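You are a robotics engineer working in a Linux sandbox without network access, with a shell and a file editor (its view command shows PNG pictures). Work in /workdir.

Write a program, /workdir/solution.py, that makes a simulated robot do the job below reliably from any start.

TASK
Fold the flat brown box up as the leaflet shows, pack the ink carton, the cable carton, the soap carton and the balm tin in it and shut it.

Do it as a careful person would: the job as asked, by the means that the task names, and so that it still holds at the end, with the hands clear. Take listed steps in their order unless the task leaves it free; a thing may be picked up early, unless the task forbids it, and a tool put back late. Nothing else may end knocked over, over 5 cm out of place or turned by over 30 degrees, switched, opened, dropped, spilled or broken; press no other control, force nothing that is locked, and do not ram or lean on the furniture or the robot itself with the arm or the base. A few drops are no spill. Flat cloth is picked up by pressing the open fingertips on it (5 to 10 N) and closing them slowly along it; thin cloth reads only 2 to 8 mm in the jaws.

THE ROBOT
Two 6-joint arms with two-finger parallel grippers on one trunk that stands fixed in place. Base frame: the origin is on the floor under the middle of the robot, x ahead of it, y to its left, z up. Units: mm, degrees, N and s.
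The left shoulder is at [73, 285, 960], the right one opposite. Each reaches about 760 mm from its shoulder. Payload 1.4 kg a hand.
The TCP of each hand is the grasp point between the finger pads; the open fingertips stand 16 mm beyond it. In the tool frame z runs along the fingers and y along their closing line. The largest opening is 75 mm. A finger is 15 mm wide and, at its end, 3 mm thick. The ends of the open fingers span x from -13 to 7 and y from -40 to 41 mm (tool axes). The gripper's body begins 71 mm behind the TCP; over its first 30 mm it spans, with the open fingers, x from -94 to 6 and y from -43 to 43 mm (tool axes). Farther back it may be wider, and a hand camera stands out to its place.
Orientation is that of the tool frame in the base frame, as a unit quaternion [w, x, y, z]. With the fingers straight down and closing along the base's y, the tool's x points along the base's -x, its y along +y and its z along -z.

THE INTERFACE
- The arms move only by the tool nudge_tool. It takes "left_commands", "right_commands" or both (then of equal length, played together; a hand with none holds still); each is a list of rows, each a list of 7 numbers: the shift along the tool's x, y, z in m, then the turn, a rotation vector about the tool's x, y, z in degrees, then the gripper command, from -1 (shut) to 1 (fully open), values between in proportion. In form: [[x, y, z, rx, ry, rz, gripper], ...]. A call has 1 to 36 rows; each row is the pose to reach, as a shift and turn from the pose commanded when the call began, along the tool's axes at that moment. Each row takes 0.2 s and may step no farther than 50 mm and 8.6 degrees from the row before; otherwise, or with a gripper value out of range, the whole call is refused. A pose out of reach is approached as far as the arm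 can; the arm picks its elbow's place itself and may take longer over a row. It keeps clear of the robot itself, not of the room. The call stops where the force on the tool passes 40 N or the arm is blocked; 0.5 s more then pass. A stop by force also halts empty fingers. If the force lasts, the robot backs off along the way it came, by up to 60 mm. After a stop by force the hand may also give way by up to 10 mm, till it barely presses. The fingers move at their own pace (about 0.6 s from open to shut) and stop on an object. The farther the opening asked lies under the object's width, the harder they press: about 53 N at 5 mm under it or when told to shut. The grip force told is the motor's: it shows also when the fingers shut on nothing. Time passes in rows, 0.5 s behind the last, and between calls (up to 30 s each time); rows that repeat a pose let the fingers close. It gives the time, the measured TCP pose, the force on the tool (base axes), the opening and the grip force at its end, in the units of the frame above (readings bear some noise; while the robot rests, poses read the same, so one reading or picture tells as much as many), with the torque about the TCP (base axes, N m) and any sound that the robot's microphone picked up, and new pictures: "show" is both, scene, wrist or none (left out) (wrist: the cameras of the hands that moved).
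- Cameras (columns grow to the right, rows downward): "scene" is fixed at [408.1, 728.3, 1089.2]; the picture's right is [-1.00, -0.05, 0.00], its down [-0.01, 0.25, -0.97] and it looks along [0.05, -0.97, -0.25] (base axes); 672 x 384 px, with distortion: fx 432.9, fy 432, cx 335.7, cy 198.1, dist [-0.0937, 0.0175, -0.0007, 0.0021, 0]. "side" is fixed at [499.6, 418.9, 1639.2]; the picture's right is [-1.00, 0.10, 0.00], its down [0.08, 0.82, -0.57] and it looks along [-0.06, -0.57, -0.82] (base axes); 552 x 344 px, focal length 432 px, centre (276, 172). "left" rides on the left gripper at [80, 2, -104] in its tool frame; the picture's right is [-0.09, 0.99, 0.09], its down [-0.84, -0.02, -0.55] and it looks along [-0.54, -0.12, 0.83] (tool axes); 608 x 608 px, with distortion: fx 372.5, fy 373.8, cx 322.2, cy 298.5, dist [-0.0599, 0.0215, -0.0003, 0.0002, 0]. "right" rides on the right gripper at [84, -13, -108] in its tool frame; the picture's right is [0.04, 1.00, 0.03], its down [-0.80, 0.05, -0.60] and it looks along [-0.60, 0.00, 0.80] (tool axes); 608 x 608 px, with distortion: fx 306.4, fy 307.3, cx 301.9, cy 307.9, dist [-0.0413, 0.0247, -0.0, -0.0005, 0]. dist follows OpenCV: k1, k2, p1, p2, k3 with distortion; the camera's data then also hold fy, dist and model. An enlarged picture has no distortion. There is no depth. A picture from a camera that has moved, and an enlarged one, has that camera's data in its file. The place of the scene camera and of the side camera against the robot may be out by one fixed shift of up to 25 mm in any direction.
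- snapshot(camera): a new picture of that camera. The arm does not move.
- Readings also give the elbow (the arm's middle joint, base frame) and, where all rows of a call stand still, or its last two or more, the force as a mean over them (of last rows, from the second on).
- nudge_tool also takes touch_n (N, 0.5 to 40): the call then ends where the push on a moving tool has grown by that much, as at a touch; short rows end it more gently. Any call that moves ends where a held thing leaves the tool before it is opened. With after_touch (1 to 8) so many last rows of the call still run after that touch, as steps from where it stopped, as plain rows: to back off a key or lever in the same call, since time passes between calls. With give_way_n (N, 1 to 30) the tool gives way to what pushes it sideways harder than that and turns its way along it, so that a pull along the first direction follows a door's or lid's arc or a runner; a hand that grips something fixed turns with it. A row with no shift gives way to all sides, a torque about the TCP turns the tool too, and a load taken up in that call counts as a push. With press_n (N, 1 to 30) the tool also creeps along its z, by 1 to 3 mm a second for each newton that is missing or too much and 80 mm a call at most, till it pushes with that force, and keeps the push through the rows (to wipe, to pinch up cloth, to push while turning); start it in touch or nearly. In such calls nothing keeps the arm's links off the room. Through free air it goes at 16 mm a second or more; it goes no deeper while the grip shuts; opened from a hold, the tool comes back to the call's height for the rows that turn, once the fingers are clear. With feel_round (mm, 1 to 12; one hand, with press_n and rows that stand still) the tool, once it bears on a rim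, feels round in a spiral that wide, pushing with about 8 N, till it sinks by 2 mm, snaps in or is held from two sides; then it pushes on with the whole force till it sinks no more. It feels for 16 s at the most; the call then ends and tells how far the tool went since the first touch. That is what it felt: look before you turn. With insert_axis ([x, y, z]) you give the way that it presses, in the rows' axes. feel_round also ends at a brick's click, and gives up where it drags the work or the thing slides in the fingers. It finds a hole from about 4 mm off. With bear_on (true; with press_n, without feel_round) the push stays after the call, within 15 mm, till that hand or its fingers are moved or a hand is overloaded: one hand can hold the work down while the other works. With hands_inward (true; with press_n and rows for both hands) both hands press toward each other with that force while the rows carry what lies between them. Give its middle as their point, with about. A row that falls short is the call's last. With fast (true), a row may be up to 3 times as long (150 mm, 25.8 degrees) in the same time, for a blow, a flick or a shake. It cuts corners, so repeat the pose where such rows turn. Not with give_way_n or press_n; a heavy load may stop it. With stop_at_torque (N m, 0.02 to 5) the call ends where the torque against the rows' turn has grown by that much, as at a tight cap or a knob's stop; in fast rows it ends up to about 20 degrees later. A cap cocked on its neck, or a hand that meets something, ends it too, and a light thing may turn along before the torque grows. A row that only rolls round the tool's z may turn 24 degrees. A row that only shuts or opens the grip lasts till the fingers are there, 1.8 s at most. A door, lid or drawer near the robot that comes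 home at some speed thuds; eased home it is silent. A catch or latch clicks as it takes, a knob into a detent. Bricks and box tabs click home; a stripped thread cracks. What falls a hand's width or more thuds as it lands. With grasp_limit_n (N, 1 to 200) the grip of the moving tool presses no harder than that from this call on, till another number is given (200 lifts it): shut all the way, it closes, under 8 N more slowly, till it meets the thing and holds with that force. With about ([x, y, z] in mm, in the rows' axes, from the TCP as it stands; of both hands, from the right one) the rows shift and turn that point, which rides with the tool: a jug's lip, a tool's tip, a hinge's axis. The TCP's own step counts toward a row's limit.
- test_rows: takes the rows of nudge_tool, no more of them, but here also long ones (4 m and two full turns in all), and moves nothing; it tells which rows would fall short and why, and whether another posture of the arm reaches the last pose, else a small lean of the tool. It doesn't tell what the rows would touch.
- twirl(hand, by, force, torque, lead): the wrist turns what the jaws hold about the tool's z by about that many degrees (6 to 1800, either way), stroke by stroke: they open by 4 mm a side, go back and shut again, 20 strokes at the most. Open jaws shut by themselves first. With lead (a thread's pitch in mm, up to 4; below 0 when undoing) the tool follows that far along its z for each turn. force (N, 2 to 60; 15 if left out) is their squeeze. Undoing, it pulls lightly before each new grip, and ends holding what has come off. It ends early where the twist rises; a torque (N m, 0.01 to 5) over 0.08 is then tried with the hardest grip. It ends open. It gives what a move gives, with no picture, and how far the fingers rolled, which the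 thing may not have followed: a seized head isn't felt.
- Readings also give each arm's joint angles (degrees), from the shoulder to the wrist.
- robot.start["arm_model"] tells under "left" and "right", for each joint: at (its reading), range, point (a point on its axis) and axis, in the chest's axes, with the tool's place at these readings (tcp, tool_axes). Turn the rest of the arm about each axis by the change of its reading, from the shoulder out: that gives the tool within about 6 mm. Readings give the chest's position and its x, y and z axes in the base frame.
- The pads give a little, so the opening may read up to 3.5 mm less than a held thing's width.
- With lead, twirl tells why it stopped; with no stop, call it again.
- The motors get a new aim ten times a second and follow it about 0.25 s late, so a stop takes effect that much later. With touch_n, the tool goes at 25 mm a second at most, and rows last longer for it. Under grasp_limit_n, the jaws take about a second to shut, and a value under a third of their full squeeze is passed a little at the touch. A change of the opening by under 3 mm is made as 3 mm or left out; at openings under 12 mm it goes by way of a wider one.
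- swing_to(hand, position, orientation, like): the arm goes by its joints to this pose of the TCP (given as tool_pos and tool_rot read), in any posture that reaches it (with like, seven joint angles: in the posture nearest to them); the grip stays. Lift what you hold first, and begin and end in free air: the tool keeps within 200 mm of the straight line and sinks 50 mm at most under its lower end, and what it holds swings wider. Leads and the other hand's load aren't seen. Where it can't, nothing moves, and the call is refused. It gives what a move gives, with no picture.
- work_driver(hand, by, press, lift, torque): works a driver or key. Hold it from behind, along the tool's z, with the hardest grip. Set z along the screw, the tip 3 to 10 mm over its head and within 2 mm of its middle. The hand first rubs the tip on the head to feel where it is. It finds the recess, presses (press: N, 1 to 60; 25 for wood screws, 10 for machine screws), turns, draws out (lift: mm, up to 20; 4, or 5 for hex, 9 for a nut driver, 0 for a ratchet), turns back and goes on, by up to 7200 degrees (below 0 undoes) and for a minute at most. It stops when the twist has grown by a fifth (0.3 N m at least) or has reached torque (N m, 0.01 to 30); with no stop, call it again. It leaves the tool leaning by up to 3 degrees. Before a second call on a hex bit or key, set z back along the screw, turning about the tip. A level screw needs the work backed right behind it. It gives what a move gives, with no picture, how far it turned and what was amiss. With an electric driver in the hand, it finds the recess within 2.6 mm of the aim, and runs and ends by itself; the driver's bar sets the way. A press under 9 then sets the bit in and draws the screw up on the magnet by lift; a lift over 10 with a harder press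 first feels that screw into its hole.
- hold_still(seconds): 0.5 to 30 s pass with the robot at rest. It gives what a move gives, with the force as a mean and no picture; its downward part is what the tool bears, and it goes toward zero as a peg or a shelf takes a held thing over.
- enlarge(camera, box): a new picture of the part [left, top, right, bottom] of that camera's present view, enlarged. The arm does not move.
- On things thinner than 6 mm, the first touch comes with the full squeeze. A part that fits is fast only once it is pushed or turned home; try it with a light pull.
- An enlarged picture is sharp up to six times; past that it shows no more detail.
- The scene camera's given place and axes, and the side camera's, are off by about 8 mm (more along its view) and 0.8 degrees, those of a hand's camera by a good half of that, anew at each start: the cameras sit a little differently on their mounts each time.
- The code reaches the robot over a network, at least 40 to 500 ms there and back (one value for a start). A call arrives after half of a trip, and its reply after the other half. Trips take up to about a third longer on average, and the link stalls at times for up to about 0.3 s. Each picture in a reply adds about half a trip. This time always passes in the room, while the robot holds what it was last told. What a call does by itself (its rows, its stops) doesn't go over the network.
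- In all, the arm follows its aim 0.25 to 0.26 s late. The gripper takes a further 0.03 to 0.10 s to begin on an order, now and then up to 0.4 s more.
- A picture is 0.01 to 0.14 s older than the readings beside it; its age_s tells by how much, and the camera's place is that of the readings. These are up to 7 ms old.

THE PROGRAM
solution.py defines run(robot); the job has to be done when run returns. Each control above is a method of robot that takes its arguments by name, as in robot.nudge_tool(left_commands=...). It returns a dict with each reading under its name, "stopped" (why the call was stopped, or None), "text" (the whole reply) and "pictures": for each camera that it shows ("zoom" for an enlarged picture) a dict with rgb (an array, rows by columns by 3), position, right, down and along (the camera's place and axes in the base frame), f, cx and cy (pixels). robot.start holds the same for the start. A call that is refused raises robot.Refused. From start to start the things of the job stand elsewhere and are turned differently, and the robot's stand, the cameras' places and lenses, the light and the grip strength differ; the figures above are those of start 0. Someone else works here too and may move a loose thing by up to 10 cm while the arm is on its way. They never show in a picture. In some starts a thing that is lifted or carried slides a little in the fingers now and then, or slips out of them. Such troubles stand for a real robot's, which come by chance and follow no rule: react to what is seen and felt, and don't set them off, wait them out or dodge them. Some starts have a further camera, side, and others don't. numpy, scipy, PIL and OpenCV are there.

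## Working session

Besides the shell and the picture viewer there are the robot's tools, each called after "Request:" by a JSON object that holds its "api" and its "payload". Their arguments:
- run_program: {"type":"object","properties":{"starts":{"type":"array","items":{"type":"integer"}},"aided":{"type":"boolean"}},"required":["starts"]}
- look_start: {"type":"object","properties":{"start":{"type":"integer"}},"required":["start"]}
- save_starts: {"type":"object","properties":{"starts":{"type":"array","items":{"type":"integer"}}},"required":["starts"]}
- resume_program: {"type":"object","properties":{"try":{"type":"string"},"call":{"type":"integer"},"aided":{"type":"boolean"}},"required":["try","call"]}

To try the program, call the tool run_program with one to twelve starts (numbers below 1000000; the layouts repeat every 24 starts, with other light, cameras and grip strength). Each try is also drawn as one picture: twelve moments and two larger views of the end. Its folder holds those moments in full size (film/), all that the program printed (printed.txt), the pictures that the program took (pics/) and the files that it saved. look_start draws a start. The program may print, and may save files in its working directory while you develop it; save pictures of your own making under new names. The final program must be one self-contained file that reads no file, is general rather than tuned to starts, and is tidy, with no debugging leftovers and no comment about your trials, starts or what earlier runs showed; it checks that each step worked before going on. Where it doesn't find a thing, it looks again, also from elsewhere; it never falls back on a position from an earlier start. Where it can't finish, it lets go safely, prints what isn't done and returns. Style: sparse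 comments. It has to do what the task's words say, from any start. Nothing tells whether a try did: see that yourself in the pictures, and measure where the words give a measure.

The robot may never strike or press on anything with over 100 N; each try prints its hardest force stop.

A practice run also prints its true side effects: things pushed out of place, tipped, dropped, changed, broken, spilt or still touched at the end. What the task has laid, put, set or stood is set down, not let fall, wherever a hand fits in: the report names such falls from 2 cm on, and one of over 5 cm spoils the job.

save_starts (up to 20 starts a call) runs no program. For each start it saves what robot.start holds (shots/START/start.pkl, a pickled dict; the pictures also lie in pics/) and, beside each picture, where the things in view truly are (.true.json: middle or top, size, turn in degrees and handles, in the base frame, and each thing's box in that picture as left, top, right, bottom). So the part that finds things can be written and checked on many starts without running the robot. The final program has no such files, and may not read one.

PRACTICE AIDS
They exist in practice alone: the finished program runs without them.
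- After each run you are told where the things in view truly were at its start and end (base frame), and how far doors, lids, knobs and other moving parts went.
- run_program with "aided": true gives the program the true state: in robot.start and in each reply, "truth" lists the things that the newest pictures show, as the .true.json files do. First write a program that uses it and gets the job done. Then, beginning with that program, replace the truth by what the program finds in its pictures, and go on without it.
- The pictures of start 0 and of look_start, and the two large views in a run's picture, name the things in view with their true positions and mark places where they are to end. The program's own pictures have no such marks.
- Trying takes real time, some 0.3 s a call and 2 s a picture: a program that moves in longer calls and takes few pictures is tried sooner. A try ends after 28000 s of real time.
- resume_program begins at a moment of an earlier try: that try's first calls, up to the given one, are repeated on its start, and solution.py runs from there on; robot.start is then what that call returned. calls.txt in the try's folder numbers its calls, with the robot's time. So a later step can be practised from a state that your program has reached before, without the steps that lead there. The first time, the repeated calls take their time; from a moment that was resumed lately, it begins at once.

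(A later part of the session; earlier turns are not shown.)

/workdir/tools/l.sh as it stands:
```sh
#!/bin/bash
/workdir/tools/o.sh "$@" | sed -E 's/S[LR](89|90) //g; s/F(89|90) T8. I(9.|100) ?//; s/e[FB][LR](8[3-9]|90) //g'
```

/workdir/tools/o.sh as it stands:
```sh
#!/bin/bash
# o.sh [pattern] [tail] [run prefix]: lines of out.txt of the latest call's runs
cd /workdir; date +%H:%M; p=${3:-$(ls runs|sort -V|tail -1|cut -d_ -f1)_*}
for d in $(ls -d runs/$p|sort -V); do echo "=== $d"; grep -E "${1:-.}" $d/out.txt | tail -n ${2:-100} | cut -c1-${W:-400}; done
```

Request:
{"api": "run_program", "payload": {"starts": [0,2,5,8,10,11], "aided": true}}

```text
start 0: the program ran to its end; ended at 263 s after 137 calls; force stops 0; side effects: none; picture: runs/049_start0/film.png
truly, at the start (base frame, mm): flat brown box middle [513.0, -147.0, 742.0], turned 78.0 degrees; ink carton middle [355.0, 115.0, 749.0], turned 169.0 degrees; flat brown box inside top [511.0, -147.0, 744.0], turned 78.0 degrees; cable carton middle [472.0, 96.0, 749.0], turned 160.0 degrees; soap carton middle [449.0, -369.0, 750.0], turned 72.0 degrees; balm tin middle [535.0, -343.0, 750.0], turned -176.0 degrees; flat brown box right lid wing middle [360.0, 0.0, 742.0], turned to 0.0 degrees (shut 90.0, open 0.0); flat brown box lid flap middle [259.0, -91.0, 742.0], turned to -0.0 degrees (shut 90.0, open 0.0); flat brown box lid middle [339.0, -109.0, 742.0], turned to 0.1 degrees (shut 90.0, open 0.0); flat brown box right back ear middle [450.0, -9.0, 742.0], turned to -0.0 degrees (shut 90.0, open 0.0); flat brown box back wall middle [423.0, -128.0, 742.0], turned to -0.1 degrees (shut 90.0, open 0.0); flat brown box left lid wing middle [312.0, -216.0, 742.0],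 turned to 0.0 degrees (shut 90.0, open 0.0); flat brown box right side middle [539.0, -29.0, 742.0], turned to -0.0 degrees (shut 90.0, open 0.0); flat brown box left back ear middle [397.0, -246.0, 742.0], turned to -0.0 degrees (shut 90.0, open 0.0); flat brown box left side middle [486.0, -266.0, 742.0], turned to -0.0 degrees (shut 90.0, open 0.0); flat brown box right front ear middle [629.0, -49.0, 742.0], turned to -0.0 degrees (shut 90.0, open 0.0)
truly, at the end (base frame, mm): flat brown box middle [421.0, -21.0, 742.0], turned -67.0 degrees; ink carton middle [378.0, 246.0, 749.0], turned -91.0 degrees; flat brown box inside top [423.0, -21.0, 744.0], turned -67.0 degrees; cable carton middle [381.0, 366.0, 749.0], turned -90.0 degrees; soap carton middle [449.0, -369.0, 750.0], turned 72.0 degrees; balm tin middle [323.0, -336.0, 750.0], turned -170.0 degrees; flat brown box right front ear middle [383.0, -169.0, 742.0], turned to 0.0 degrees (shut 90.0, open 0.0); flat brown box inner wall middle [285.0, -79.0, 742.0], turned to 0.0 degrees (shut 90.0, open 0.0); flat brown box left side middle [374.0, 91.0, 742.0], turned to 0.0 degrees (shut 90.0, open 0.0); flat brown box wall top middle [310.0, -68.0, 742.0], turned to 0.0 degrees (shut 90.0, open 0.0); flat brown box front wall middle [336.0, -57.0, 742.0], turned to 0.0 degrees (shut 90.0, open 0.0); flat brown box right side middle [468.0, -134.0, 742.0], turned to 0.1 degrees (shut 90.0, open 0.0); flat brown box left back ear middle [458.0, 126.0, 742.0], turned to 0.1 degrees (shut 90.0, open 0.0); flat brown box left front ear middle [289.0, 55.0, 742.0], turned to 0.0 degrees (shut 90.0, open 0.0); flat brown box left lid wing middle [545.0, 151.0, 742.0], turned to 0.1 degrees (shut 90.0,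 open 0.0); flat brown box right back ear middle [552.0, -98.0, 742.0], turned to 0.1 degrees (shut 90.0, open 0.0)
truly, parts that move: flat brown box right lid wing turns from 90 (shut) to 0 (open) degrees: 0 at the start, 0 to 0.1 on the way, 0.1 at the end; flat brown box lid flap turns from 90 (shut) to 0 (open) degrees: -0 at the start, -0 to -0 on the way, 0 at the end; flat brown box lid turns from 90 (shut) to 0 (open) degrees: 0.1 at the start, 0 to 0.1 on the way, 0 at the end; flat brown box right back ear turns from 90 (shut) to 0 (open) degrees: -0 at the start, -0 to 0.1 on the way, 0.1 at the end; flat brown box back wall turns from 90 (shut) to 0 (open) degrees: -0.1 at the start, -0.1 to -0 on the way, -0 at the end; flat brown box left lid wing turns from 90 (shut) to 0 (open) degrees: 0 at the start, 0 to 0.1 on the way, 0.1 at the end; flat brown box right side turns from 90 (shut) to 0 (open) degrees: -0 at the start, -0 to 0.1 on the way, 0.1 at the end; flat brown box left back ear turns from 90 (shut) to 0 (open) degrees: -0 at the start, -0 to 0.1 on the way, 0.1 at the end
exception

start 2: the program ran to its end; ended at 297 s after 116 calls; force stops 0; side effects: none; picture: runs/049_start2/film.png
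truly, at the start (base frame, mm): flat brown box middle [474.0, -48.0, 746.0], turned -90.0 degrees; ink carton middle [371.0, -267.0, 753.0], turned 23.0 degrees; flat brown box inside top [476.0, -48.0, 747.0], turned -90.0 degrees; cable carton middle [565.0, 179.0, 753.0], turned 54.0 degrees; soap carton middle [465.0, 219.0, 753.0], turned -168.0 degrees; balm tin middle [464.0, -268.0, 753.0], turned -96.0 degrees; flat brown box left front ear middle [382.0, 74.0, 746.0], turned to -0.0 degrees (shut 90.0, open 0.0); flat brown box inner wall middle [326.0, -47.0, 746.0], turned to -0.0 degrees (shut 90.0, open 0.0); flat brown box wall top middle [354.0, -47.0, 746.0], turned to -0.0 degrees (shut 90.0, open 0.0); flat brown box front wall middle [382.0, -47.0, 746.0], turned to -0.0 degrees (shut 90.0, open 0.0); flat brown box left side middle [475.0, 74.0, 746.0], turned to 0.0 degrees (shut 90.0, open 0.0); flat brown box right front ear middle [381.0, -169.0, 746.0], turned to -0.0 degrees (shut 90.0, open 0.0); flat brown box right side middle [473.0, -170.0, 746.0], turned to 0.0 degrees (shut 90.0, open 0.0); flat brown box left back ear middle [566.0, 73.0, 746.0], turned to 0.0 degrees (shut 90.0, open 0.0); flat brown box back wall middle [566.0, -49.0, 746.0], turned to -0.0 degrees (shut 90.0, open 0.0); flat brown box right back ear middle [564.0, -170.0, 746.0], turned to 0.0 degrees (shut 90.0, open 0.0)
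truly, at the end (base frame, mm): flat brown box middle [430.0, -21.0, 746.0], turned -91.0 degrees; ink carton middle [371.0, -267.0, 753.0], turned 23.0 degrees; flat brown box inside top [432.0, -21.0, 747.0], turned -91.0 degrees; cable carton middle [393.0, 326.0, 753.0], turned 91.0 degrees; soap carton middle [465.0, 219.0, 753.0], turned -168.0 degrees; balm tin middle [464.0, -268.0, 753.0], turned -96.0 degrees; flat brown box right front ear middle [364.0, -88.0, 772.0], turned to 88.0 degrees (shut 90.0, open 0.0); flat brown box right side middle [428.0, -118.0, 771.0], turned to 87.8 degrees (shut 90.0, open 0.0); flat brown box left front ear middle [368.0, 53.0, 776.0], turned to 89.2 degrees (shut 90.0, open 0.0); flat brown box left side middle [432.0, 80.0, 770.0], turned to 79.3 degrees (shut 90.0, open 0.0); flat brown box right back ear middle [514.0, -136.0, 770.0], turned to -34.3 degrees (shut 90.0, open 0.0); flat brown box front wall middle [338.0, -19.0, 746.0], turned to 0.0 degrees (shut 90.0, open 0.0); flat brown box wall top middle [310.0, -18.0, 746.0], turned to -0.0 degrees (shut 90.0, open 0.0); flat brown box inner wall middle [282.0, -18.0, 746.0], turned to -0.0 degrees (shut 90.0, open 0.0); flat brown box left back ear middle [521.0, 90.0, 768.0], turned to -26.3 degrees (shut 90.0, open 0.0); flat brown box back wall middle [522.0, -23.0, 746.0], turned to 0.0 degrees (shut 90.0, open 0.0)
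truly, parts that move: flat brown box left front ear turns from 90 (shut) to 0 (open) degrees: -0 at the start, -65.2 to 156.1 on the way, 89.2 at the end; flat brown box inner wall turns from 90 (shut) to 0 (open) degrees: -0 at the start, -0 to -0 on the way, -0 at the end; flat brown box wall top turns from 90 (shut) to 0 (open) degrees: -0 at the start, -0 to -0 on the way, -0 at the end; flat brown box front wall turns from 90 (shut) to 0 (open) degrees: -0 at the start, -0 to -0 on the way, 0 at the end; flat brown box left side turns from 90 (shut) to 0 (open) degrees: 0 at the start, 0 to 157.1 on the way, 79.3 at the end; flat brown box right front ear turns from 90 (shut) to 0 (open) degrees: -0 at the start, -70 to 156.4 on the way, 88 at the end; flat brown box right side turns from 90 (shut) to 0 (open) degrees: 0 at the start, 0 to 158.4 on the way, 87.8 at the end; flat brown box left back ear turns from 90 (shut) to 0 (open) degrees: 0 at the start, -65.2 to 0 on the way, -26.3 at the end
exception

start 5: the program ran to its end; ended at 243 s after 126 calls; force stops 0; side effects: none; picture: runs/049_start5/film.png
truly, at the start (base frame, mm): flat brown box middle [379.0, -51.0, 746.0], turned -128.0 degrees; ink carton middle [263.0, 143.0, 753.0], turned 43.0 degrees; flat brown box inside top [381.0, -52.0, 747.0], turned -128.0 degrees; cable carton middle [367.0, 119.0, 756.0], turned 63.0 degrees; soap carton middle [306.0, -299.0, 753.0], turned -161.0 degrees; balm tin middle [418.0, -337.0, 753.0], turned -82.0 degrees; flat brown box wall top middle [284.0, 23.0, 746.0], turned to -0.0 degrees (shut 90.0, open 0.0); flat brown box inner wall middle [262.0, 40.0, 746.0], turned to -0.0 degrees (shut 90.0, open 0.0);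 flat brown box front wall middle [307.0, 5.0, 746.0], turned to -0.0 degrees (shut 90.0, open 0.0); flat brown box right back ear middle [378.0, -203.0, 746.0], turned to 0.0 degrees (shut 90.0, open 0.0); flat brown box right side middle [305.0, -147.0, 746.0], turned to 0.0 degrees (shut 90.0, open 0.0); flat brown box left front ear middle [380.0, 102.0, 746.0], turned to -0.0 degrees (shut 90.0, open 0.0); flat brown box right front ear middle [232.0, -91.0, 746.0], turned to -0.0 degrees (shut 90.0, open 0.0); flat brown box right lid wing middle [455.0, -249.0, 746.0], turned to 0.0 degrees (shut 90.0, open 0.0); flat brown box left side middle [454.0, 46.0, 746.0], turned to -0.0 degrees (shut 90.0, open 0.0); flat brown box back wall middle [452.0, -107.0, 746.0], turned to -0.0 degrees (shut 90.0, open 0.0)
truly, at the end (base frame, mm): flat brown box middle [406.0, -13.0, 746.0], turned -96.0 degrees; ink carton middle [383.0, 224.0, 753.0], turned 91.0 degrees; flat brown box inside top [408.0, -14.0, 747.0], turned -96.0 degrees; cable carton middle [385.0, 343.0, 753.0], turned 90.0 degrees; soap carton middle [306.0, -299.0, 753.0], turned -161.0 degrees; balm tin middle [418.0, -337.0, 753.0], turned -82.0 degrees; flat brown box right front ear middle [301.0, -124.0, 746.0], turned to 0.0 degrees (shut 90.0, open 0.0); flat brown box right side middle [393.0, -134.0, 746.0], turned to 0.0 degrees (shut 90.0, open 0.0); flat brown box left front ear middle [327.0, 117.0, 746.0], turned to 0.0 degrees (shut 90.0, open 0.0); flat brown box left side middle [419.0, 108.0, 746.0], turned to 0.0 degrees (shut 90.0, open 0.0); flat brown box right back ear middle [484.0, -144.0, 746.0], turned to 0.0 degrees (shut 90.0, open 0.0); flat brown box front wall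 middle [315.0, -4.0, 746.0], turned to 0.0 degrees (shut 90.0, open 0.0); flat brown box wall top middle [287.0, 0.0, 746.0], turned to 0.1 degrees (shut 90.0, open 0.0); flat brown box left back ear middle [510.0, 98.0, 746.0], turned to 0.0 degrees (shut 90.0, open 0.0); flat brown box inner wall middle [259.0, 2.0, 746.0], turned to -0.0 degrees (shut 90.0, open 0.0); flat brown box back wall middle [497.0, -23.0, 746.0], turned to -0.0 degrees (shut 90.0, open 0.0)
truly, parts that move: flat brown box wall top turns from 90 (shut) to 0 (open) degrees: -0 at the start, -0 to 0.1 on the way, 0.1 at the end; flat brown box inner wall turns from 90 (shut) to 0 (open) degrees: -0 at the start, -0 to -0 on the way, -0 at the end; flat brown box front wall turns from 90 (shut) to 0 (open) degrees: -0 at the start, -0 to -0 on the way, 0 at the end; flat brown box right back ear turns from 90 (shut) to 0 (open) degrees: 0 at the start, 0 to 0 on the way, 0 at the end; flat brown box right side turns from 90 (shut) to 0 (open) degrees: 0 at the start, 0 to 0 on the way, 0 at the end; flat brown box left front ear turns from 90 (shut) to 0 (open) degrees: -0 at the start, -0 to -0 on the way, 0 at the end; flat brown box right front ear turns from 90 (shut) to 0 (open) degrees: -0 at the start, -0 to -0 on the way, 0 at the end; flat brown box right lid wing turns from 90 (shut) to 0 (open) degrees: 0 at the start, 0 to 0 on the way, 0 at the end
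exception

start 8: the program ran to its end; ended at 407 s after 164 calls; force stops 0; side effects: none; picture: runs/049_start8/film.png
truly, at the start (base frame, mm): flat brown box middle [296.0, -70.0, 738.0], turned -101.0 degrees; ink carton middle [489.0, -312.0, 745.0], turned -154.0 degrees; flat brown box inside top [297.0, -71.0, 739.0], turned -101.0 degrees; cable carton middle [318.0, 167.0, 745.0], turned -77.0 degrees; soap carton middle [297.0, -298.0, 745.0], turned -115.0 degrees; balm tin middle [441.0, 138.0, 746.0], turned 108.0 degrees; flat brown box right back ear middle [362.0, -207.0, 738.0], turned to -0.0 degrees (shut 90.0, open 0.0); flat brown box right side middle [272.0, -190.0, 738.0], turned to -0.0 degrees (shut 90.0, open 0.0); flat brown box right lid wing middle [452.0, -214.0, 738.0], turned to 0.0 degrees (shut 90.0, open 0.0); flat brown box back wall middle [386.0, -88.0, 738.0], turned to -0.1 degrees (shut 90.0, open 0.0); flat brown box left front ear middle [228.0, 67.0, 738.0], turned to -0.0 degrees (shut 90.0, open 0.0); flat brown box left side middle [319.0, 49.0, 738.0], turned to -0.0 degrees (shut 90.0, open 0.0); flat brown box right front ear middle [182.0, -172.0, 738.0], turned to -0.0 degrees (shut 90.0, open 0.0); flat brown box lid middle [471.0, -104.0, 738.0], turned to 0.1 degrees (shut 90.0, open 0.0); flat brown box front wall middle [205.0, -53.0, 738.0], turned to -0.1 degrees (shut 90.0, open 0.0); flat brown box wall top middle [178.0, -47.0, 738.0], turned to 0.0 degrees (shut 90.0, open 0.0)
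truly, at the end (base frame, mm): flat brown box middle [399.0, -27.0, 738.0], turned -94.0 degrees; ink carton middle [489.0, -312.0, 745.0], turned -154.0 degrees; flat brown box inside top [401.0, -27.0, 739.0], turned -94.0 degrees; cable carton middle [366.0, 224.0, 745.0], turned -90.0 degrees; soap carton middle [297.0, -298.0, 745.0], turned -115.0 degrees; balm tin middle [387.0, 324.0, 746.0], turned 132.0 degrees; flat brown box right side middle [393.0, -124.0, 763.0], turned to 88.7 degrees (shut 90.0, open 0.0); flat brown box right front ear middle [328.0, -90.0, 763.0], turned to 83.7 degrees (shut 90.0, open 0.0); flat brown box left side middle [406.0, 70.0, 763.0], turned to 87.8 degrees (shut 90.0, open 0.0); flat brown box left front ear middle [339.0, 45.0, 764.0], turned to 87.2 degrees (shut 90.0, open 0.0); flat brown box right back ear middle [461.0, -101.0, 763.0], turned to 82.9 degrees (shut 90.0, open 0.0); flat brown box front wall middle [308.0, -21.0, 738.0], turned to 0.0 degrees (shut 90.0, open 0.0); flat brown box wall top middle [279.0, -19.0, 738.0], turned to 3.0 degrees (shut 90.0, open 0.0); flat brown box inner wall middle [252.0, -17.0, 739.0], turned to -1.5 degrees (shut 90.0, open 0.0); flat brown box left back ear middle [472.0, 38.0, 764.0], turned to 80.3 degrees (shut 90.0, open 0.0); flat brown box back wall middle [491.0, -33.0, 738.0], turned to 0.0 degrees (shut 90.0, open 0.0)
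truly, parts that move: flat brown box right back ear turns from 90 (shut) to 0 (open) degrees: -0 at the start, -71.7 to 146.4 on the way, 82.9 at the end; flat brown box right side turns from 90 (shut) to 0 (open) degrees: -0 at the start, -0 to 158.9 on the way, 88.7 at the end; flat brown box right lid wing turns from 90 (shut) to 0 (open) degrees: 0 at the start, 0 to 0.1 on the way, 0.1 at the end; flat brown box back wall turns from 90 (shut) to 0 (open) degrees: -0.1 at the start, -0.1 to 0.3 on the way, 0 at the end; flat brown box left front ear turns from 90 (shut) to 0 (open) degrees: -0 at the start, -68.7 to 155 on the way, 87.2 at the end; flat brown box left side turns from 90 (shut) to 0 (open) degrees: -0 at the start, -0 to 158 on the way, 87.8 at the end; flat brown box right front ear turns from 90 (shut) to 0 (open) degrees: -0 at the start, -71.8 to 153.6 on the way, 83.7 at the end; flat brown box lid turns from 90 (shut) to 0 (open) degrees: 0.1 at the start, 0 to 0.1 on the way, 0 at the end
exception

start 10: the program ran to its end; ended at 291 s after 145 calls; force stops 0; side effects: none; picture: runs/049_start10/film.png
truly, at the start (base frame, mm): flat brown box middle [459.0, 74.0, 741.0], turned -117.0 degrees; ink carton middle [656.0, 254.0, 749.0], turned -121.0 degrees; flat brown box inside top [460.0, 73.0, 743.0], turned -117.0 degrees; cable carton middle [348.0, 398.0, 748.0], turned 151.0 degrees; soap carton middle [620.0, -167.0, 751.0], turned 19.0 degrees; balm tin middle [339.0, -127.0, 749.0], turned 2.0 degrees; flat brown box right front ear middle [321.0, 8.0, 741.0], turned to -0.0 degrees (shut 90.0, open 0.0); flat brown box inner wall middle [327.0, 141.0, 741.0], turned to 0.0 degrees (shut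 90.0, open 0.0); flat brown box wall top middle [352.0, 129.0, 741.0], turned to 0.0 degrees (shut 90.0, open 0.0); flat brown box left front ear middle [432.0, 224.0, 741.0], turned to 0.0 degrees (shut 90.0, open 0.0); flat brown box front wall middle [377.0, 116.0, 741.0], turned to 0.0 degrees (shut 90.0, open 0.0); flat brown box right side middle [404.0, -34.0, 741.0], turned to -0.0 degrees (shut 90.0, open 0.0); flat brown box left side middle [514.0, 183.0, 741.0], turned to -0.0 degrees (shut 90.0, open 0.0); flat brown box right back ear middle [485.0, -75.0, 741.0], turned to 0.0 degrees (shut 90.0, open 0.0); flat brown box back wall middle [541.0, 33.0, 741.0], turned to 0.0 degrees (shut 90.0, open 0.0); flat brown box left back ear middle [595.0, 141.0, 741.0], turned to 0.0 degrees (shut 90.0, open 0.0)
truly, at the end (base frame, mm): flat brown box middle [413.0, 21.0, 741.0], turned -94.0 degrees; ink carton middle [656.0, 254.0, 749.0], turned -121.0 degrees; flat brown box inside top [414.0, 21.0, 743.0], turned -94.0 degrees; cable carton middle [348.0, 398.0, 748.0], turned 151.0 degrees; soap carton middle [492.0, -195.0, 750.0], turned 89.0 degrees; balm tin middle [410.0, 324.0, 749.0], turned 59.0 degrees; flat brown box left front ear middle [329.0, 149.0, 741.0], turned to 0.0 degrees (shut 90.0, open 0.0); flat brown box right front ear middle [311.0, -93.0, 741.0], turned to 0.0 degrees (shut 90.0, open 0.0); flat brown box left side middle [421.0, 142.0, 741.0], turned to 0.0 degrees (shut 90.0, open 0.0); flat brown box right side middle [404.0, -100.0, 741.0], turned to 0.0 degrees (shut 90.0, open 0.0); flat brown box wall top middle [293.0, 30.0, 741.0], turned to 0.0 degrees (shut 90.0, open 0.0); flat brown box front wall middle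 [321.0, 28.0, 741.0], turned to 0.0 degrees (shut 90.0, open 0.0); flat brown box inner wall middle [265.0, 32.0, 741.0], turned to 0.0 degrees (shut 90.0, open 0.0); flat brown box right back ear middle [495.0, -107.0, 741.0], turned to 0.0 degrees (shut 90.0, open 0.0); flat brown box left back ear middle [512.0, 136.0, 741.0], turned to 0.0 degrees (shut 90.0, open 0.0); flat brown box back wall middle [504.0, 14.0, 741.0], turned to -0.0 degrees (shut 90.0, open 0.0)
truly, parts that move: flat brown box right front ear turns from 90 (shut) to 0 (open) degrees: -0 at the start, -0 to -0 on the way, 0 at the end; flat brown box inner wall turns from 90 (shut) to 0 (open) degrees: 0 at the start, 0 to 0 on the way, 0 at the end; flat brown box wall top turns from 90 (shut) to 0 (open) degrees: 0 at the start, 0 to 0 on the way, 0 at the end; flat brown box left front ear turns from 90 (shut) to 0 (open) degrees: 0 at the start, 0 to 0 on the way, 0 at the end; flat brown box front wall turns from 90 (shut) to 0 (open) degrees: 0 at the start, 0 to 0 on the way, 0 at the end; flat brown box right side turns from 90 (shut) to 0 (open) degrees: -0 at the start, -0 to -0 on the way, 0 at the end; flat brown box left side turns from 90 (shut) to 0 (open) degrees: -0 at the start, -0 to -0 on the way, 0 at the end; flat brown box right back ear turns from 90 (shut) to 0 (open) degrees: 0 at the start, 0 to 0 on the way, 0 at the end
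exception

start 11: the program ran to its end; ended at 344 s after 137 calls; force stops 0; side effects: none; picture: runs/049_start11/film.png
truly, at the start (base frame, mm): flat brown box middle [447.0, -52.0, 746.0], turned -109.0 degrees; ink carton middle [650.0, 166.0, 753.0], turned -5.0 degrees; flat brown box inside top [449.0, -52.0, 747.0], turned -109.0 degrees; cable carton middle [443.0, -250.0, 753.0], turned 72.0 degrees; soap carton middle [575.0, -287.0, 753.0], turned 77.0 degrees; balm tin middle [412.0, 201.0, 754.0], turned -92.0 degrees; flat brown box right front ear middle [320.0, -136.0, 746.0], turned to -0.0 degrees (shut 90.0, open 0.0); flat brown box right side middle [407.0, -167.0, 746.0], turned to -0.0 degrees (shut 90.0, open 0.0); flat brown box right back ear middle [493.0, -197.0, 746.0], turned to -0.0 degrees (shut 90.0, open 0.0); flat brown box front wall middle [361.0, -21.0, 746.0], turned to -0.1 degrees (shut 90.0, open 0.0); flat brown box wall top middle [334.0, -12.0, 746.0], turned to 0.0 degrees (shut 90.0, open 0.0); flat brown box inner wall middle [308.0, -3.0, 746.0], turned to 0.0 degrees (shut 90.0, open 0.0); flat brown box back wall middle [534.0, -82.0, 746.0], turned to -0.1 degrees (shut 90.0, open 0.0); flat brown box right lid wing middle [582.0, -216.0, 746.0], turned to 0.0 degrees (shut 90.0, open 0.0); flat brown box lid middle [616.0, -111.0, 746.0], turned to 0.1 degrees (shut 90.0, open 0.0); flat brown box left front ear middle [401.0, 94.0, 746.0], turned to -0.0 degrees (shut 90.0, open 0.0)
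truly, at the end (base frame, mm): flat brown box middle [419.0, -15.0, 746.0], turned -93.0 degrees; ink carton middle [384.0, 304.0, 753.0], turned -90.0 degrees; flat brown box inside top [421.0, -15.0, 747.0], turned -93.0 degrees; cable carton middle [443.0, -250.0, 753.0], turned 72.0 degrees; soap carton middle [575.0, -287.0, 753.0], turned 77.0 degrees; balm tin middle [412.0, 201.0, 754.0], turned -92.0 degrees; flat brown box right side middle [414.0, -112.0, 771.0], turned to 87.9 degrees (shut 90.0, open 0.0); flat brown box right front ear middle [351.0, -79.0, 772.0], turned to 87.4 degrees (shut 90.0, open 0.0); flat brown box left front ear middle [359.0, 57.0, 772.0], turned to 89.0 degrees (shut 90.0, open 0.0); flat brown box left side middle [424.0, 83.0, 771.0], turned to 86.7 degrees (shut 90.0, open 0.0); flat brown box right back ear middle [499.0, -132.0, 770.0], turned to -34.6 degrees (shut 90.0, open 0.0); flat brown box front wall middle [327.0, -10.0, 746.0], turned to 0.0 degrees (shut 90.0, open 0.0); flat brown box wall top middle [299.0, -8.0, 746.0], turned to 0.0 degrees (shut 90.0, open 0.0); flat brown box inner wall middle [271.0, -7.0, 746.0], turned to 0.0 degrees (shut 90.0, open 0.0); flat brown box left back ear middle [489.0, 52.0, 772.0], turned to 83.3 degrees (shut 90.0, open 0.0); flat brown box back wall middle [511.0, -20.0, 746.0], turned to 0.0 degrees (shut 90.0, open 0.0)
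truly, parts that move: flat brown box right front ear turns from 90 (shut) to 0 (open) degrees: -0 at the start, -69.4 to 154.8 on the way, 87.4 at the end; flat brown box right side turns from 90 (shut) to 0 (open) degrees: -0 at the start, -0 to 158.2 on the way, 87.9 at the end; flat brown box right back ear turns from 90 (shut) to 0 (open) degrees: -0 at the start, -69.4 to -0 on the way, -34.6 at the end; flat brown box front wall turns from 90 (shut) to 0 (open) degrees: -0.1 at the start, -0.1 to 0 on the way, 0 at the end; flat brown box wall top turns from 90 (shut) to 0 (open) degrees: 0 at the start, 0 to 0 on the way, 0 at the end; flat brown box inner wall turns from 90 (shut) to 0 (open) degrees: 0 at the start, 0 to 0 on the way, 0 at the end; flat brown box back wall turns from 90 (shut) to 0 (open) degrees: -0.1 at the start, -0.1 to 0.1 on the way, 0 at the end; flat brown box right lid wing turns from 90 (shut) to 0 (open) degrees: 0 at the start, 0 to 0 on the way, 0 at the end
exception
```

```bash
cd /workdir && W=200 tools/l.sh '^## (>|EXC|CHEAT|box)' 14 | cut -c1-200
```

```text
11:51
=== runs/049_start0
## box 519,-134,740,51 err [-1.   1.   0.   0.6] sup 0.88 
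## box 516,-111,740,27 err [-0.  -0.6  0.   0.4] sup 0.88 SL-2 B-2
## box 514,-97,740,11 err [-0.1 -0.8  0.   1. ] sup 0.86 B-2
## box 500,-94,740,4 err [-1.1 -1.6  0.   0.4] sup 0.68 eBL-2
## box 443,-115,740,-20 err [-29.9 -24.    0.  -14.6] sup 0.16 eBR2
## CHEAT
## box 423,-106,740,-30 err [-32.2 -18.7   0.  -13.4] sup 0.16 eBR2
## CHEAT
## box 422,-81,740,-40 err [-17.5  -2.4   0.  -11.1] sup 0.16 
## CHEAT
## box 428,-65,740,-39 err [-0.5 -0.3  0.   0.9] sup 0.92 SL-3 B-2
## box 425,-52,740,-50 err [-0.5  1.   0.   0.1] sup 0.92 SL-3 SR-2 B-2
## box 421,-27,740,-67 err [-0.9  0.5  0.   0.5] sup 0.92 SL-3 F-2
## EXC <run_path>.Failed: the flat box could not be laid straight [('go', 1586), ('lay_out', 1436)]
=== runs/049_start2
## box 461,-54,746,-91 err [0. 0. 0. 0.] sup 0.00 
## box 416,-24,746,-91 err [-0.3  0.6  0.   0.1] sup 0.92 SL-2 F-2
## box 416,-23,746,-91 err [-0.4  0.9  0.   0.1] sup 0.90 SL-2 SR87 eFR-33 eBR-35 F-2
## box 417,-24,746,-91 err [-0.   1.1  0.   0.1] sup 0.93 SL85 SR88 eFL-29 eFR-33 eBL-30 eBR-35 F-2 L2
## box 418,-25,746,-91 err [-0.3  0.8  0.   0.1] sup 0.91 SL85 SR88 eFL91 eFR-33 eBL-25 eBR-35 F-2 L2
## box 418,-25,746,-92 err [ 0.4  0.6  0.  -0.1] sup 0.89 SL86 SR88 eFL91 eFR91 eBL-25 eBR-35 F-2 B-2 L2
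## box 417,-27,746,-92 err [0.1 0.7 0.  0.1] sup 0.83 SL80 SR88 eBR-34 F-2
## EXC <run_path>.Failed: step went wrong: ['eBL'] [('go', 1586), ('make_tray', 1446), ('locate', 1576)]
=== runs/049_start5
## box 374,-54,744,-128 err [0. 0. 0. 0.] sup 0.00 
## box 384,-33,744,-115 err [-0.9 -1.   0.   0.4] sup 0.82 
## box 390,-22,744,-108 err [-1.2 -0.1  0.  -0.2] sup 0.90 eFR-2 F-2
## box 393,-19,744,-104 err [-0.8 -0.   0.  -0.4] sup 0.87 SL-2 eFR-2 F-2
## box 394,-18,744,-102 err [-1.6 -0.3  0.  -0.2] sup 0.91 eFL-2 F-2
## box 396,-18,744,-100 err [-1.4 -1.   0.   0.1] sup 0.89 F-2 L2
## box 398,-17,744,-98 err [-1.1 -1.1  0.  -0.5] sup 0.84 F-2 L2
## box 398,-17,744,-98 err [-0.5 -1.2  0.   0. ] sup 0.83 B-2 L2
## box 399,-17,744,-97 err [-0.9 -1.2  0.  -0.4] sup 0.85 SL-2 F-2 B-2 L2
## box 400,-17,744,-97 err [-0.8 -1.   0.  -0.7] sup 0.85 F-2 B-2 L2
## box 400,-17,744,-96 err [-0.7 -1.   0.  -0.3] sup 0.85 F-2 B-2 L2
## EXC <run_path>.Failed: the flat box could not be laid straight [('go', 1586), ('lay_out', 1436)]
=== runs/049_start8
## box 287,-73,737,-101 err [0. 0. 0. 0.] sup 0.00 
## box 385,-31,737,-95 err [-0.1 -0.6  0.   0.1] sup 0.92 F-2
## box 399,-29,737,-93 err [ 0.2 -0.6  0.  -0. ] sup 0.93 F-2
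## box 399,-28,737,-93 err [ 0.2 -0.1  0.  -0.1] sup 0.91 SL-2 SR87 eFR-34 eBR-36 F-2
## box 398,-29,737,-93 err [ 0.   0.3  0.  -0.1] sup 0.94 SL85 SR87 eFL-35 eFR-33 eBL-33 eBR-35
## box 398,-31,737,-91 err [ 0.3 -0.5  0.  -0.5] sup 0.93 SL86 SR87 eFR-33 eBL-32 eBR-36 F-2
## box 399,-32,737,-94 err [0.5 0.4 0.  0.2] sup 0.90 SL86 SR87 eFR91 eBL-32 eBR-36
## box 397,-35,737,-93 err [ 0.7  0.1  0.  -0.3] sup 0.90 SL88 SR87 eFR91 eBL78 eBR-36 F-2 B-2
## box 395,-34,737,-94 err [ 0.9 -0.7  0.  -0.3] sup 0.92 SL87 SR88 eFR91 eBL78 eBR81 B-2 L2
## box 391,-30,737,-94 err [ 0.8 -0.2  0.   0.2] sup 0.75 SL87 SR88 eBL79 eBR81 F47 T54 I13 B-2 L2
## EXC <run_path>.Failed: step went wrong: ['F', 'T'] [('go', 1586), ('make_tray', 1448), ('locate', 1576)]
=== runs/049_start10
## box 464,70,736,-118 err [0. 0. 0. 0.] sup 0.00 
## > 41 shift/carry stopped in row 4 (right hand): the held thing left the tool; the commanded pose is now the measured one
## box 427,25,736,-104 err [-1.1  0.5  0.   0. ] sup 0.94 
## box 423,19,736,-100 err [-1.1  0.8  0.  -0.2] sup 0.94 
## box 420,18,736,-98 err [-1.   0.7  0.  -0.2] sup 0.91 
## box 420,18,736,-97 err [-0.5  0.3  0.   0.3] sup 0.93 
## box 419,18,736,-97 err [-1.   0.   0.  -0.3] sup 0.93 
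## box 418,18,736,-96 err [-1.5  0.4  0.   0.5] sup 0.88 
## box 418,18,736,-96 err [-0.6  0.3  0.   0. ] sup 0.94 
## box 418,18,736,-95 err [-0.5  0.8  0.   0.3] sup 0.94 
## box 417,18,736,-95 err [-1.3  0.8  0.  -0.3] sup 0.95 
## box 417,17,736,-95 err [-1.2  0.8  0.  -0.1] sup 0.95 
## EXC <run_path>.Failed: the flat box could not be laid straight [('go', 1586), ('lay_out', 1436)]
=== runs/049_start11
## box 442,-55,746,-110 err [0. 0. 0. 0.] sup 0.00 
## box 418,-22,746,-96 err [-0.5  0.9  0.   0.4] sup 0.93 
## box 413,-15,746,-91 err [-0.5  0.9  0.   0.7] sup 0.94 F-2
## box 413,-14,746,-91 err [-1.3  0.6  0.   0.6] sup 0.92 SR88 eFR-34 eBR-35 F-2
## box 415,-16,746,-91 err [-1.1  0.5  0.   0.7] sup 0.92 SL85 SR88 eFL-29 eFR-34 eBL-29 eBR-35 F-2
## box 416,-18,746,-91 err [-0.5  0.4  0.   0.7] sup 0.89 SL85 SR88 eFL91 eFR-34 eBL-29 eBR-35 F-2 B-2
## box 415,-18,746,-94 err [-0.2  0.3  0.   0.1] sup 0.91 SL85 SR88 eFL91 eFR91 eBL-29 eBR-35 F-2
## box 414,-20,746,-93 err [-0.2  0.5  0.   0.5] sup 0.89 SL86 SR88 eFL91 eBL81 eBR-35 F-2 B-2 L2
## box 413,-17,746,-93 err [-0.6  0.8  0.   0.4] sup 0.85 SL86 eFL91 eBL81 eBR91 F-2 B-2 L2
## EXC <run_path>.Failed: step went wrong: ['eBR'] [('go', 1586), ('make_tray', 1446), ('locate', 1576)]
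```

```bash
cd /workdir && grep -E 'lay_out/drag' runs/049_start5/out.txt | head -9 | cut -c1-150; echo; grep -E 'lay_out/drag' runs/049_start0/out.txt | sed -n '2p;5p;8p;11p;14p;17p;20p;23p' | cut -c1-150; for s in 2 11; do echo; grep -vE 'look_from|^##' runs/049_start$s/out.txt | tail -20 | cut -c1-150; done; grep -vE 'look_from|^##' runs/049_start8/out.txt | tail -13 | cut -c1-150
```

```text
48 lay_out/drag L -74,-46,9 d 0,-1,-1 f -2,-1,4 g0 R 74,6,9 d 1,0,-1 f 1,1,3 g0 | 380,-48,746,-128,0 
49 lay_out/drag L -78,-88,1 d 1,-7,-1 f 0,-2,-5 g0 R 2,56,1 d -5,6,-1 f -1,2,-2 g0 | 390,-29,746,-115,0 
50 lay_out/drag L -77,-88,51 d 1,-1,0 f -1,0,2 g0 R 2,55,51 d 1,-1,0 f 0,0,0 g0 | 390,-29,746,-115,0 
56 lay_out/drag L -77,-24,9 d -1,0,-1 f 0,0,0 g0 R 77,9,9 d 1,0,-1 f 1,1,4 g0 | 390,-29,746,-115,0 
57 lay_out/drag L -86,-47,0 d -3,-5,-2 f 1,-2,-7 g0 R 41,53,1 d -1,3,-1 f -3,2,-6 g0 | 396,-19,746,-108,0 
58 lay_out/drag L -86,-48,50 d 0,-1,0 f 0,0,0 g0 R 42,53,50 d 1,-1,-1 f 2,1,4 g0 | 396,-19,746,-108,0 
64 lay_out/drag L -77,-20,10 d 0,-1,0 f -2,0,4 g0 R 77,5,9 d 0,-1,-1 f 3,2,6 g0 | 396,-19,746,-108,0 
65 lay_out/drag L -80,-33,1 d -3,-4,-1 f 1,-3,-3 g0 R 60,45,0 d -1,3,-2 f -1,3,-3 g0 | 399,-16,746,-104,0 
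66 lay_out/drag L -80,-33,50 d 0,1,0 f -1,0,2 g0 R 61,44,49 d 1,-1,-1 f 1,1,2 g0 | 399,-16,746,-104,0 

60 lay_out/drag L 181,117,-1 d 4,-6,-3 f 2,-2,-3 g0 R 26,142,2 d 3,-2,0 f 2,0,-3 g0 | 519,-129,742,51,0 
68 lay_out/drag L 177,161,-1 d 8,-3,-3 f 1,-2,-4 g0 R 24,117,3 d 5,-4,1 f 3,2,-6 g0 | 515,-104,742,27,0 
76 lay_out/drag L 126,202,1 d 7,-1,-1 f 2,-2,-4 g0 R 13,92,3 d 6,-3,1 f 2,3,-6 g0 | 513,-90,742,12,0 
84 lay_out/drag L 74,191,1 d 10,0,-1 f 2,-1,-2 g0 R -9,50,2 d 0,-3,0 f -3,4,-8 g0 | 500,-86,742,4,0 
92 lay_out/drag L 65,171,2 d 8,1,0 f 2,-3,-6 g0 R -12,26,2 d 2,-5,0 f -4,4,-9 g0 | 472,-85,742,-5,0 
100 lay_out/drag L 40,163,1 d 7,1,-1 f 2,-1,-4 g0 R -4,6,1 d 3,-5,-1 f -4,3,-9 g0 | 454,-81,742,-16,0 
108 lay_out/drag L 11,154,1 d 7,4,-1 f 3,-1,-5 g0 R 3,-9,2 d 2,-4,0 f -5,2,-8 g0 | 438,-72,742,-28,0 
116 lay_out/drag L -21,137,0 d 5,8,-2 f 2,0,-5 g0 R 13,-26,2 d 2,-4,0 f -5,1,-7 g0 | 427,-59,742,-39,0 

85 fold_ear/hop L -190,-2,90 d 0,-2,0 f 0,0,0 g0 | 430,-18,746,-90,0 SL87 SR87 eFL89 eFR-35 eBL-26 eBR-35
90 pin/hop L -20,1,11 d 0,1,-1 f 0,0,1 g0 | 432,-20,746,-90,0 SL87 SR87 eFL89 eFR-35 eBL-26 eBR-35
91 fold_ear/pin L -21,-1,1 d -1,-1,-2 f -1,1,-13 g0 | 432,-20,746,-90,0 SL87 SR87 eFL89 eFR-35 eBL-26 eBR-35
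92 fold_ear/hop R 115,-89,28 d 1,0,-1 f 0,0,3 g54 | 432,-20,746,-90,0 SL87 SR87 eFL89 eFR-35 eBL-26 eBR-35
93 make_tray/fold_ear R 84,-87,28 d 2,-2,0 f 0,0,0 g10 | 434,-21,746,-89,0 SL87 SR85 eFL89 eFR30 eBL-26 eBR-34
94 fold_ear/grip R 81,-85,28 d -1,0,-1 f 0,0,0 g2 | 435,-21,746,-89,0 SL87 SR88 eFL89 eFR37 eBL-26 eBR-34
95 make_tray/fold_ear R 83,-31,27 d -4,8,-2 f 0,-1,3 g2 | 431,-22,746,-91,0 SL87 SR90 eFL89 eFR156 eBL-26 eBR-34
96 make_tray/fold_ear R 83,-31,27 d -4,8,-2 f 0,-1,4 g2 | 431,-22,746,-91,0 SL87 SR90 eFL89 eFR156 eBL-26 eBR-34
97 make_tray/fold_ear R 64,-64,27 d -7,-1,-1 f 2,0,2 g2 | 431,-22,746,-91,0 SL87 SR90 eFL89 eFR88 eBL-26 eBR-34
98 make_tray/fold_ear R 68,-65,68 d -2,-2,0 f 1,0,2 g25 | 431,-22,746,-91,0 SL87 SR88 eFL89 eFR88 eBL-26 eBR-34
99 fold_ear/hop R 189,-2,90 d -1,-2,0 f 0,0,0 g0 | 431,-22,746,-91,0 SL87 SR88 eFL89 eFR88 eBL-26 eBR-34
104 pin/hop R 38,-21,12 d 0,-1,0 f 2,0,6 g0 | 431,-19,746,-91,0 SL87 SR88 eFL89 eFR88 eBL-26 eBR-34
105 fold_ear/pin R 42,-25,0 d 4,-5,-3 f 1,0,-10 g0 | 431,-19,746,-91,0 SL87 SR88 eFL89 eFR88 eBL-26 eBR-34
106 fold_ear/hop L -112,82,44 d 2,-7,16 f -1,3,-16 g54 | 431,-19,746,-91,0 SL92 SR88 eFL89 eFR88 eBL-26
107 make_tray/fold_ear L -101,71,46 d -19,-13,17 f 2,3,-18 g9 | 431,-19,746,-91,0 SL79 SR88 eFL89 eFR88 eBL-26
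108 fold_ear/grip L -98,69,46 d -17,-15,17 f 1,3,-19 g0 | 431,-19,746,-91,0 SL79 SR88 eFL89 eFR88 eBL-26 eBR-34
109 make_tray/fold_ear L -83,42,27 d -2,0,-1 f 0,-1,2 g0 | 431,-19,746,-92,0 SL79 SR88 eFL89 eFR88 eBL-26 eBR-34
110 make_tray/fold_ear L -71,61,27 d -1,-3,-2 f 0,0,2 g0 | 431,-19,746,-92,0 SL79 SR88 eFL89 eFR88 eBL-26 eBR-34
111 make_tray/fold_ear L -72,62,68 d -2,-2,-1 f 1,0,2 g25 | 431,-19,746,-92,0 SL79 SR88 eFL89 eFR88 eBL-26 eBR-34
112 fold_ear/hop L -189,0,89 d 1,0,-1 f 0,0,1 g0 | 431,-19,746,-92,0 SL79 SR88 eFL89 eFR88 eBL-26 eBR-34

106 make_tray/fold_ear R 67,-65,68 d -3,-2,0 f 1,1,-1 g25 | 420,-18,746,-93,0 SL86 SR88 eFL89 eFR88 eBL-29 eBR-35
107 fold_ear/hop R 188,-2,89 d -2,-2,-1 f 1,1,2 g0 | 420,-18,746,-93,0 SL86 SR88 eFL89 eFR88 eBL-29 eBR-35
112 pin/hop R 38,-21,11 d 0,-1,-1 f 2,0,4 g0 | 421,-15,746,-93,0 SL86 SR88 eFL89 eFR88 eBL-29 eBR-35
113 fold_ear/pin R 41,-24,0 d 3,-4,-3 f 2,0,-10 g0 | 421,-15,746,-93,0 SL86 SR88 eFL89 eFR88 eBL-29 eBR-35
114 fold_ear/hop L -114,89,30 d 1,0,1 f 0,0,-3 g54 | 421,-15,746,-93,0 SL86 SR88 eFL89 eFR88 eBL-29
115 make_tray/fold_ear L -83,87,29 d -2,2,0 f 0,0,0 g8 | 421,-15,746,-93,0 SL88 SR88 eFL89 eFR88 eBL28
116 fold_ear/grip L -82,86,29 d 0,1,0 f 0,0,0 g2 | 421,-15,746,-93,0 SL90 SR88 eFL89 eFR88 eBL35
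117 make_tray/fold_ear L -82,44,28 d 0,2,0 f 0,0,1 g2 | 421,-15,746,-93,0 SL90 SR88 eFL89 eFR88 eBL147 eBR-35
118 make_tray/fold_ear L -70,65,29 d 0,2,0 f 0,0,0 g2 | 421,-15,746,-93,0 SL90 SR88 eFL89 eFR88 eBL91
119 make_tray/fold_ear L -71,63,69 d -1,0,1 f 0,0,-3 g25 | 421,-15,746,-93,0 SL87 SR88 eFL89 eFR88 eBL83 eBR-35
120 fold_ear/hop L -189,1,89 d 1,1,-1 f 0,0,1 g0 | 421,-15,746,-93,0 SL87 SR88 eFL89 eFR88 eBL83 eBR-35
125 pin/hop L -38,-20,12 d 0,0,0 f -1,0,4 g0 | 420,-17,746,-93,0 SL87 SR88 eFL89 eFR88 eBL83 eBR-35
126 fold_ear/pin L -42,-25,0 d -4,-5,-3 f -1,0,-11 g0 | 420,-17,746,-93,0 SL87 SR88 eFL89 eFR87 eBL83 eBR-35
127 fold_ear/hop R 114,82,44 d 0,-7,15 f 0,1,-17 g54 | 420,-17,746,-93,0 SL87 SR92 eFL89 eFR87 eBL83 eBR-35
128 make_tray/fold_ear R 93,71,46 d 12,-14,17 f -1,2,-20 g9 | 420,-17,746,-93,0 SL87 SR92 eFL89 eFR87 eBL83 eBR-35
129 fold_ear/grip R 91,71,46 d 10,-14,17 f -1,2,-22 g0 | 420,-17,746,-93,0 SL87 SR92 eFL89 eFR87 eBL83 eBR-35
130 make_tray/fold_ear R 91,57,45 d 8,16,16 f -1,1,-22 g0 | 420,-17,746,-93,0 SL87 SR92 eFL89 eFR87 eBL83 eBR-35
131 make_tray/fold_ear R 68,67,29 d -2,4,1 f 0,0,-2 g0 | 420,-17,746,-93,0 SL87 SR88 eFL89 eFR87 eBL83 eBR-35
132 make_tray/fold_ear R 71,62,67 d 1,-1,-2 f 0,0,4 g25 | 420,-17,746,-93,0 SL87 SR88 eFL89 eFR87 eBL83 eBR-35
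133 fold_ear/hop R 190,1,89 d 0,1,-1 f 0,-1,-2 g0 | 420,-17,746,-93,0 SL87 SR88 eFL89 eFR87 eBL83 eBR-35
144 make_tray/fold_ear R 71,62,70 d 1,-1,1 f 0,1,-3 g25 | 404,-32,738,-94,0 SL88 SR89 eFL87 eFR88 eBL80 eBR83
145 fold_ear/hop R 191,1,88 d 1,1,-2 f -1,0,-2 g0 | 404,-32,738,-94,0 SL88 SR89 eFL87 eFR88 eBL80 eBR83
150 raise_front/hop R 15,-156,13 d 0,-1,-2 f 2,-2,9 g50 | 403,-30,738,-94,0 SL88 SR89 eFL87 eFR88 eBL80 eBR83
151 pin/hop L -45,33,12 d 0,0,0 f -1,0,5 g0 | 403,-30,738,-94,0 SL88 SR89 eFL87 eFR88 eBL80 eBR83
152 raise_front/pin L -48,29,-3 d -3,-4,-6 f -1,0,-16 g0 | 403,-30,738,-94,0 SL88 SR89 eFL87 eFR88 eBL80 eBR83
153 prise/touch R 19,-158,3 d 3,-4,3 f -6,5,-22 g50 | 403,-30,738,-94,0 SL88 SR89 eFL87 eFR88 eBL80 eBR83
154 raise_front/prise L -50,26,-4 d -5,-7,-7 f -1,-4,-18 g0 R 22,-140,7 d 6,6,0 f -2,8,-9 g50 | 403,-30,738,-94,0 SL88 SR89 eFL87 eFR88 eBL80 eBR83
155 raise_front/prise R 14,-99,74 d -2,28,7 f 0,1,-1 g50 | 403,-30,738,-94,0 SL88 SR89 eFL87 eFR88 eBL80 eBR83 T3
156 raise_front/prise R 18,-154,38 d 3,2,0 f 1,-1,3 g50 | 403,-30,738,-94,0 SL88 SR89 eFL87 eFR88 eBL80 eBR83 T3
157 raise_front/raise_up R 48,-157,20 d -1,-1,0 f 1,0,1 g50 | 403,-30,738,-94,0 SL88 SR89 eFL87 eFR88 eBL80 eBR83 T3
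158 raise_front/raise_up R 44,-72,106 d -5,13,8 f 1,-1,2 g50 | 403,-30,738,-94,0 SL88 SR89 eFL87 eFR88 eBL80 eBR83 T3
159 make_tray/raise_front R 59,-24,42 d 10,-13,-10 f 1,-1,2 g50 | 403,-30,738,-94,0 SL88 SR89 eFL87 eFR84 eBL80 eBR83 T3
160 make_tray/raise_front R 50,-92,117 d 1,0,-1 f 1,0,2 g50 | 403,-30,738,-94,0 SL88 SR89 eFL87 eFR84 eBL80 eBR83 T3
```

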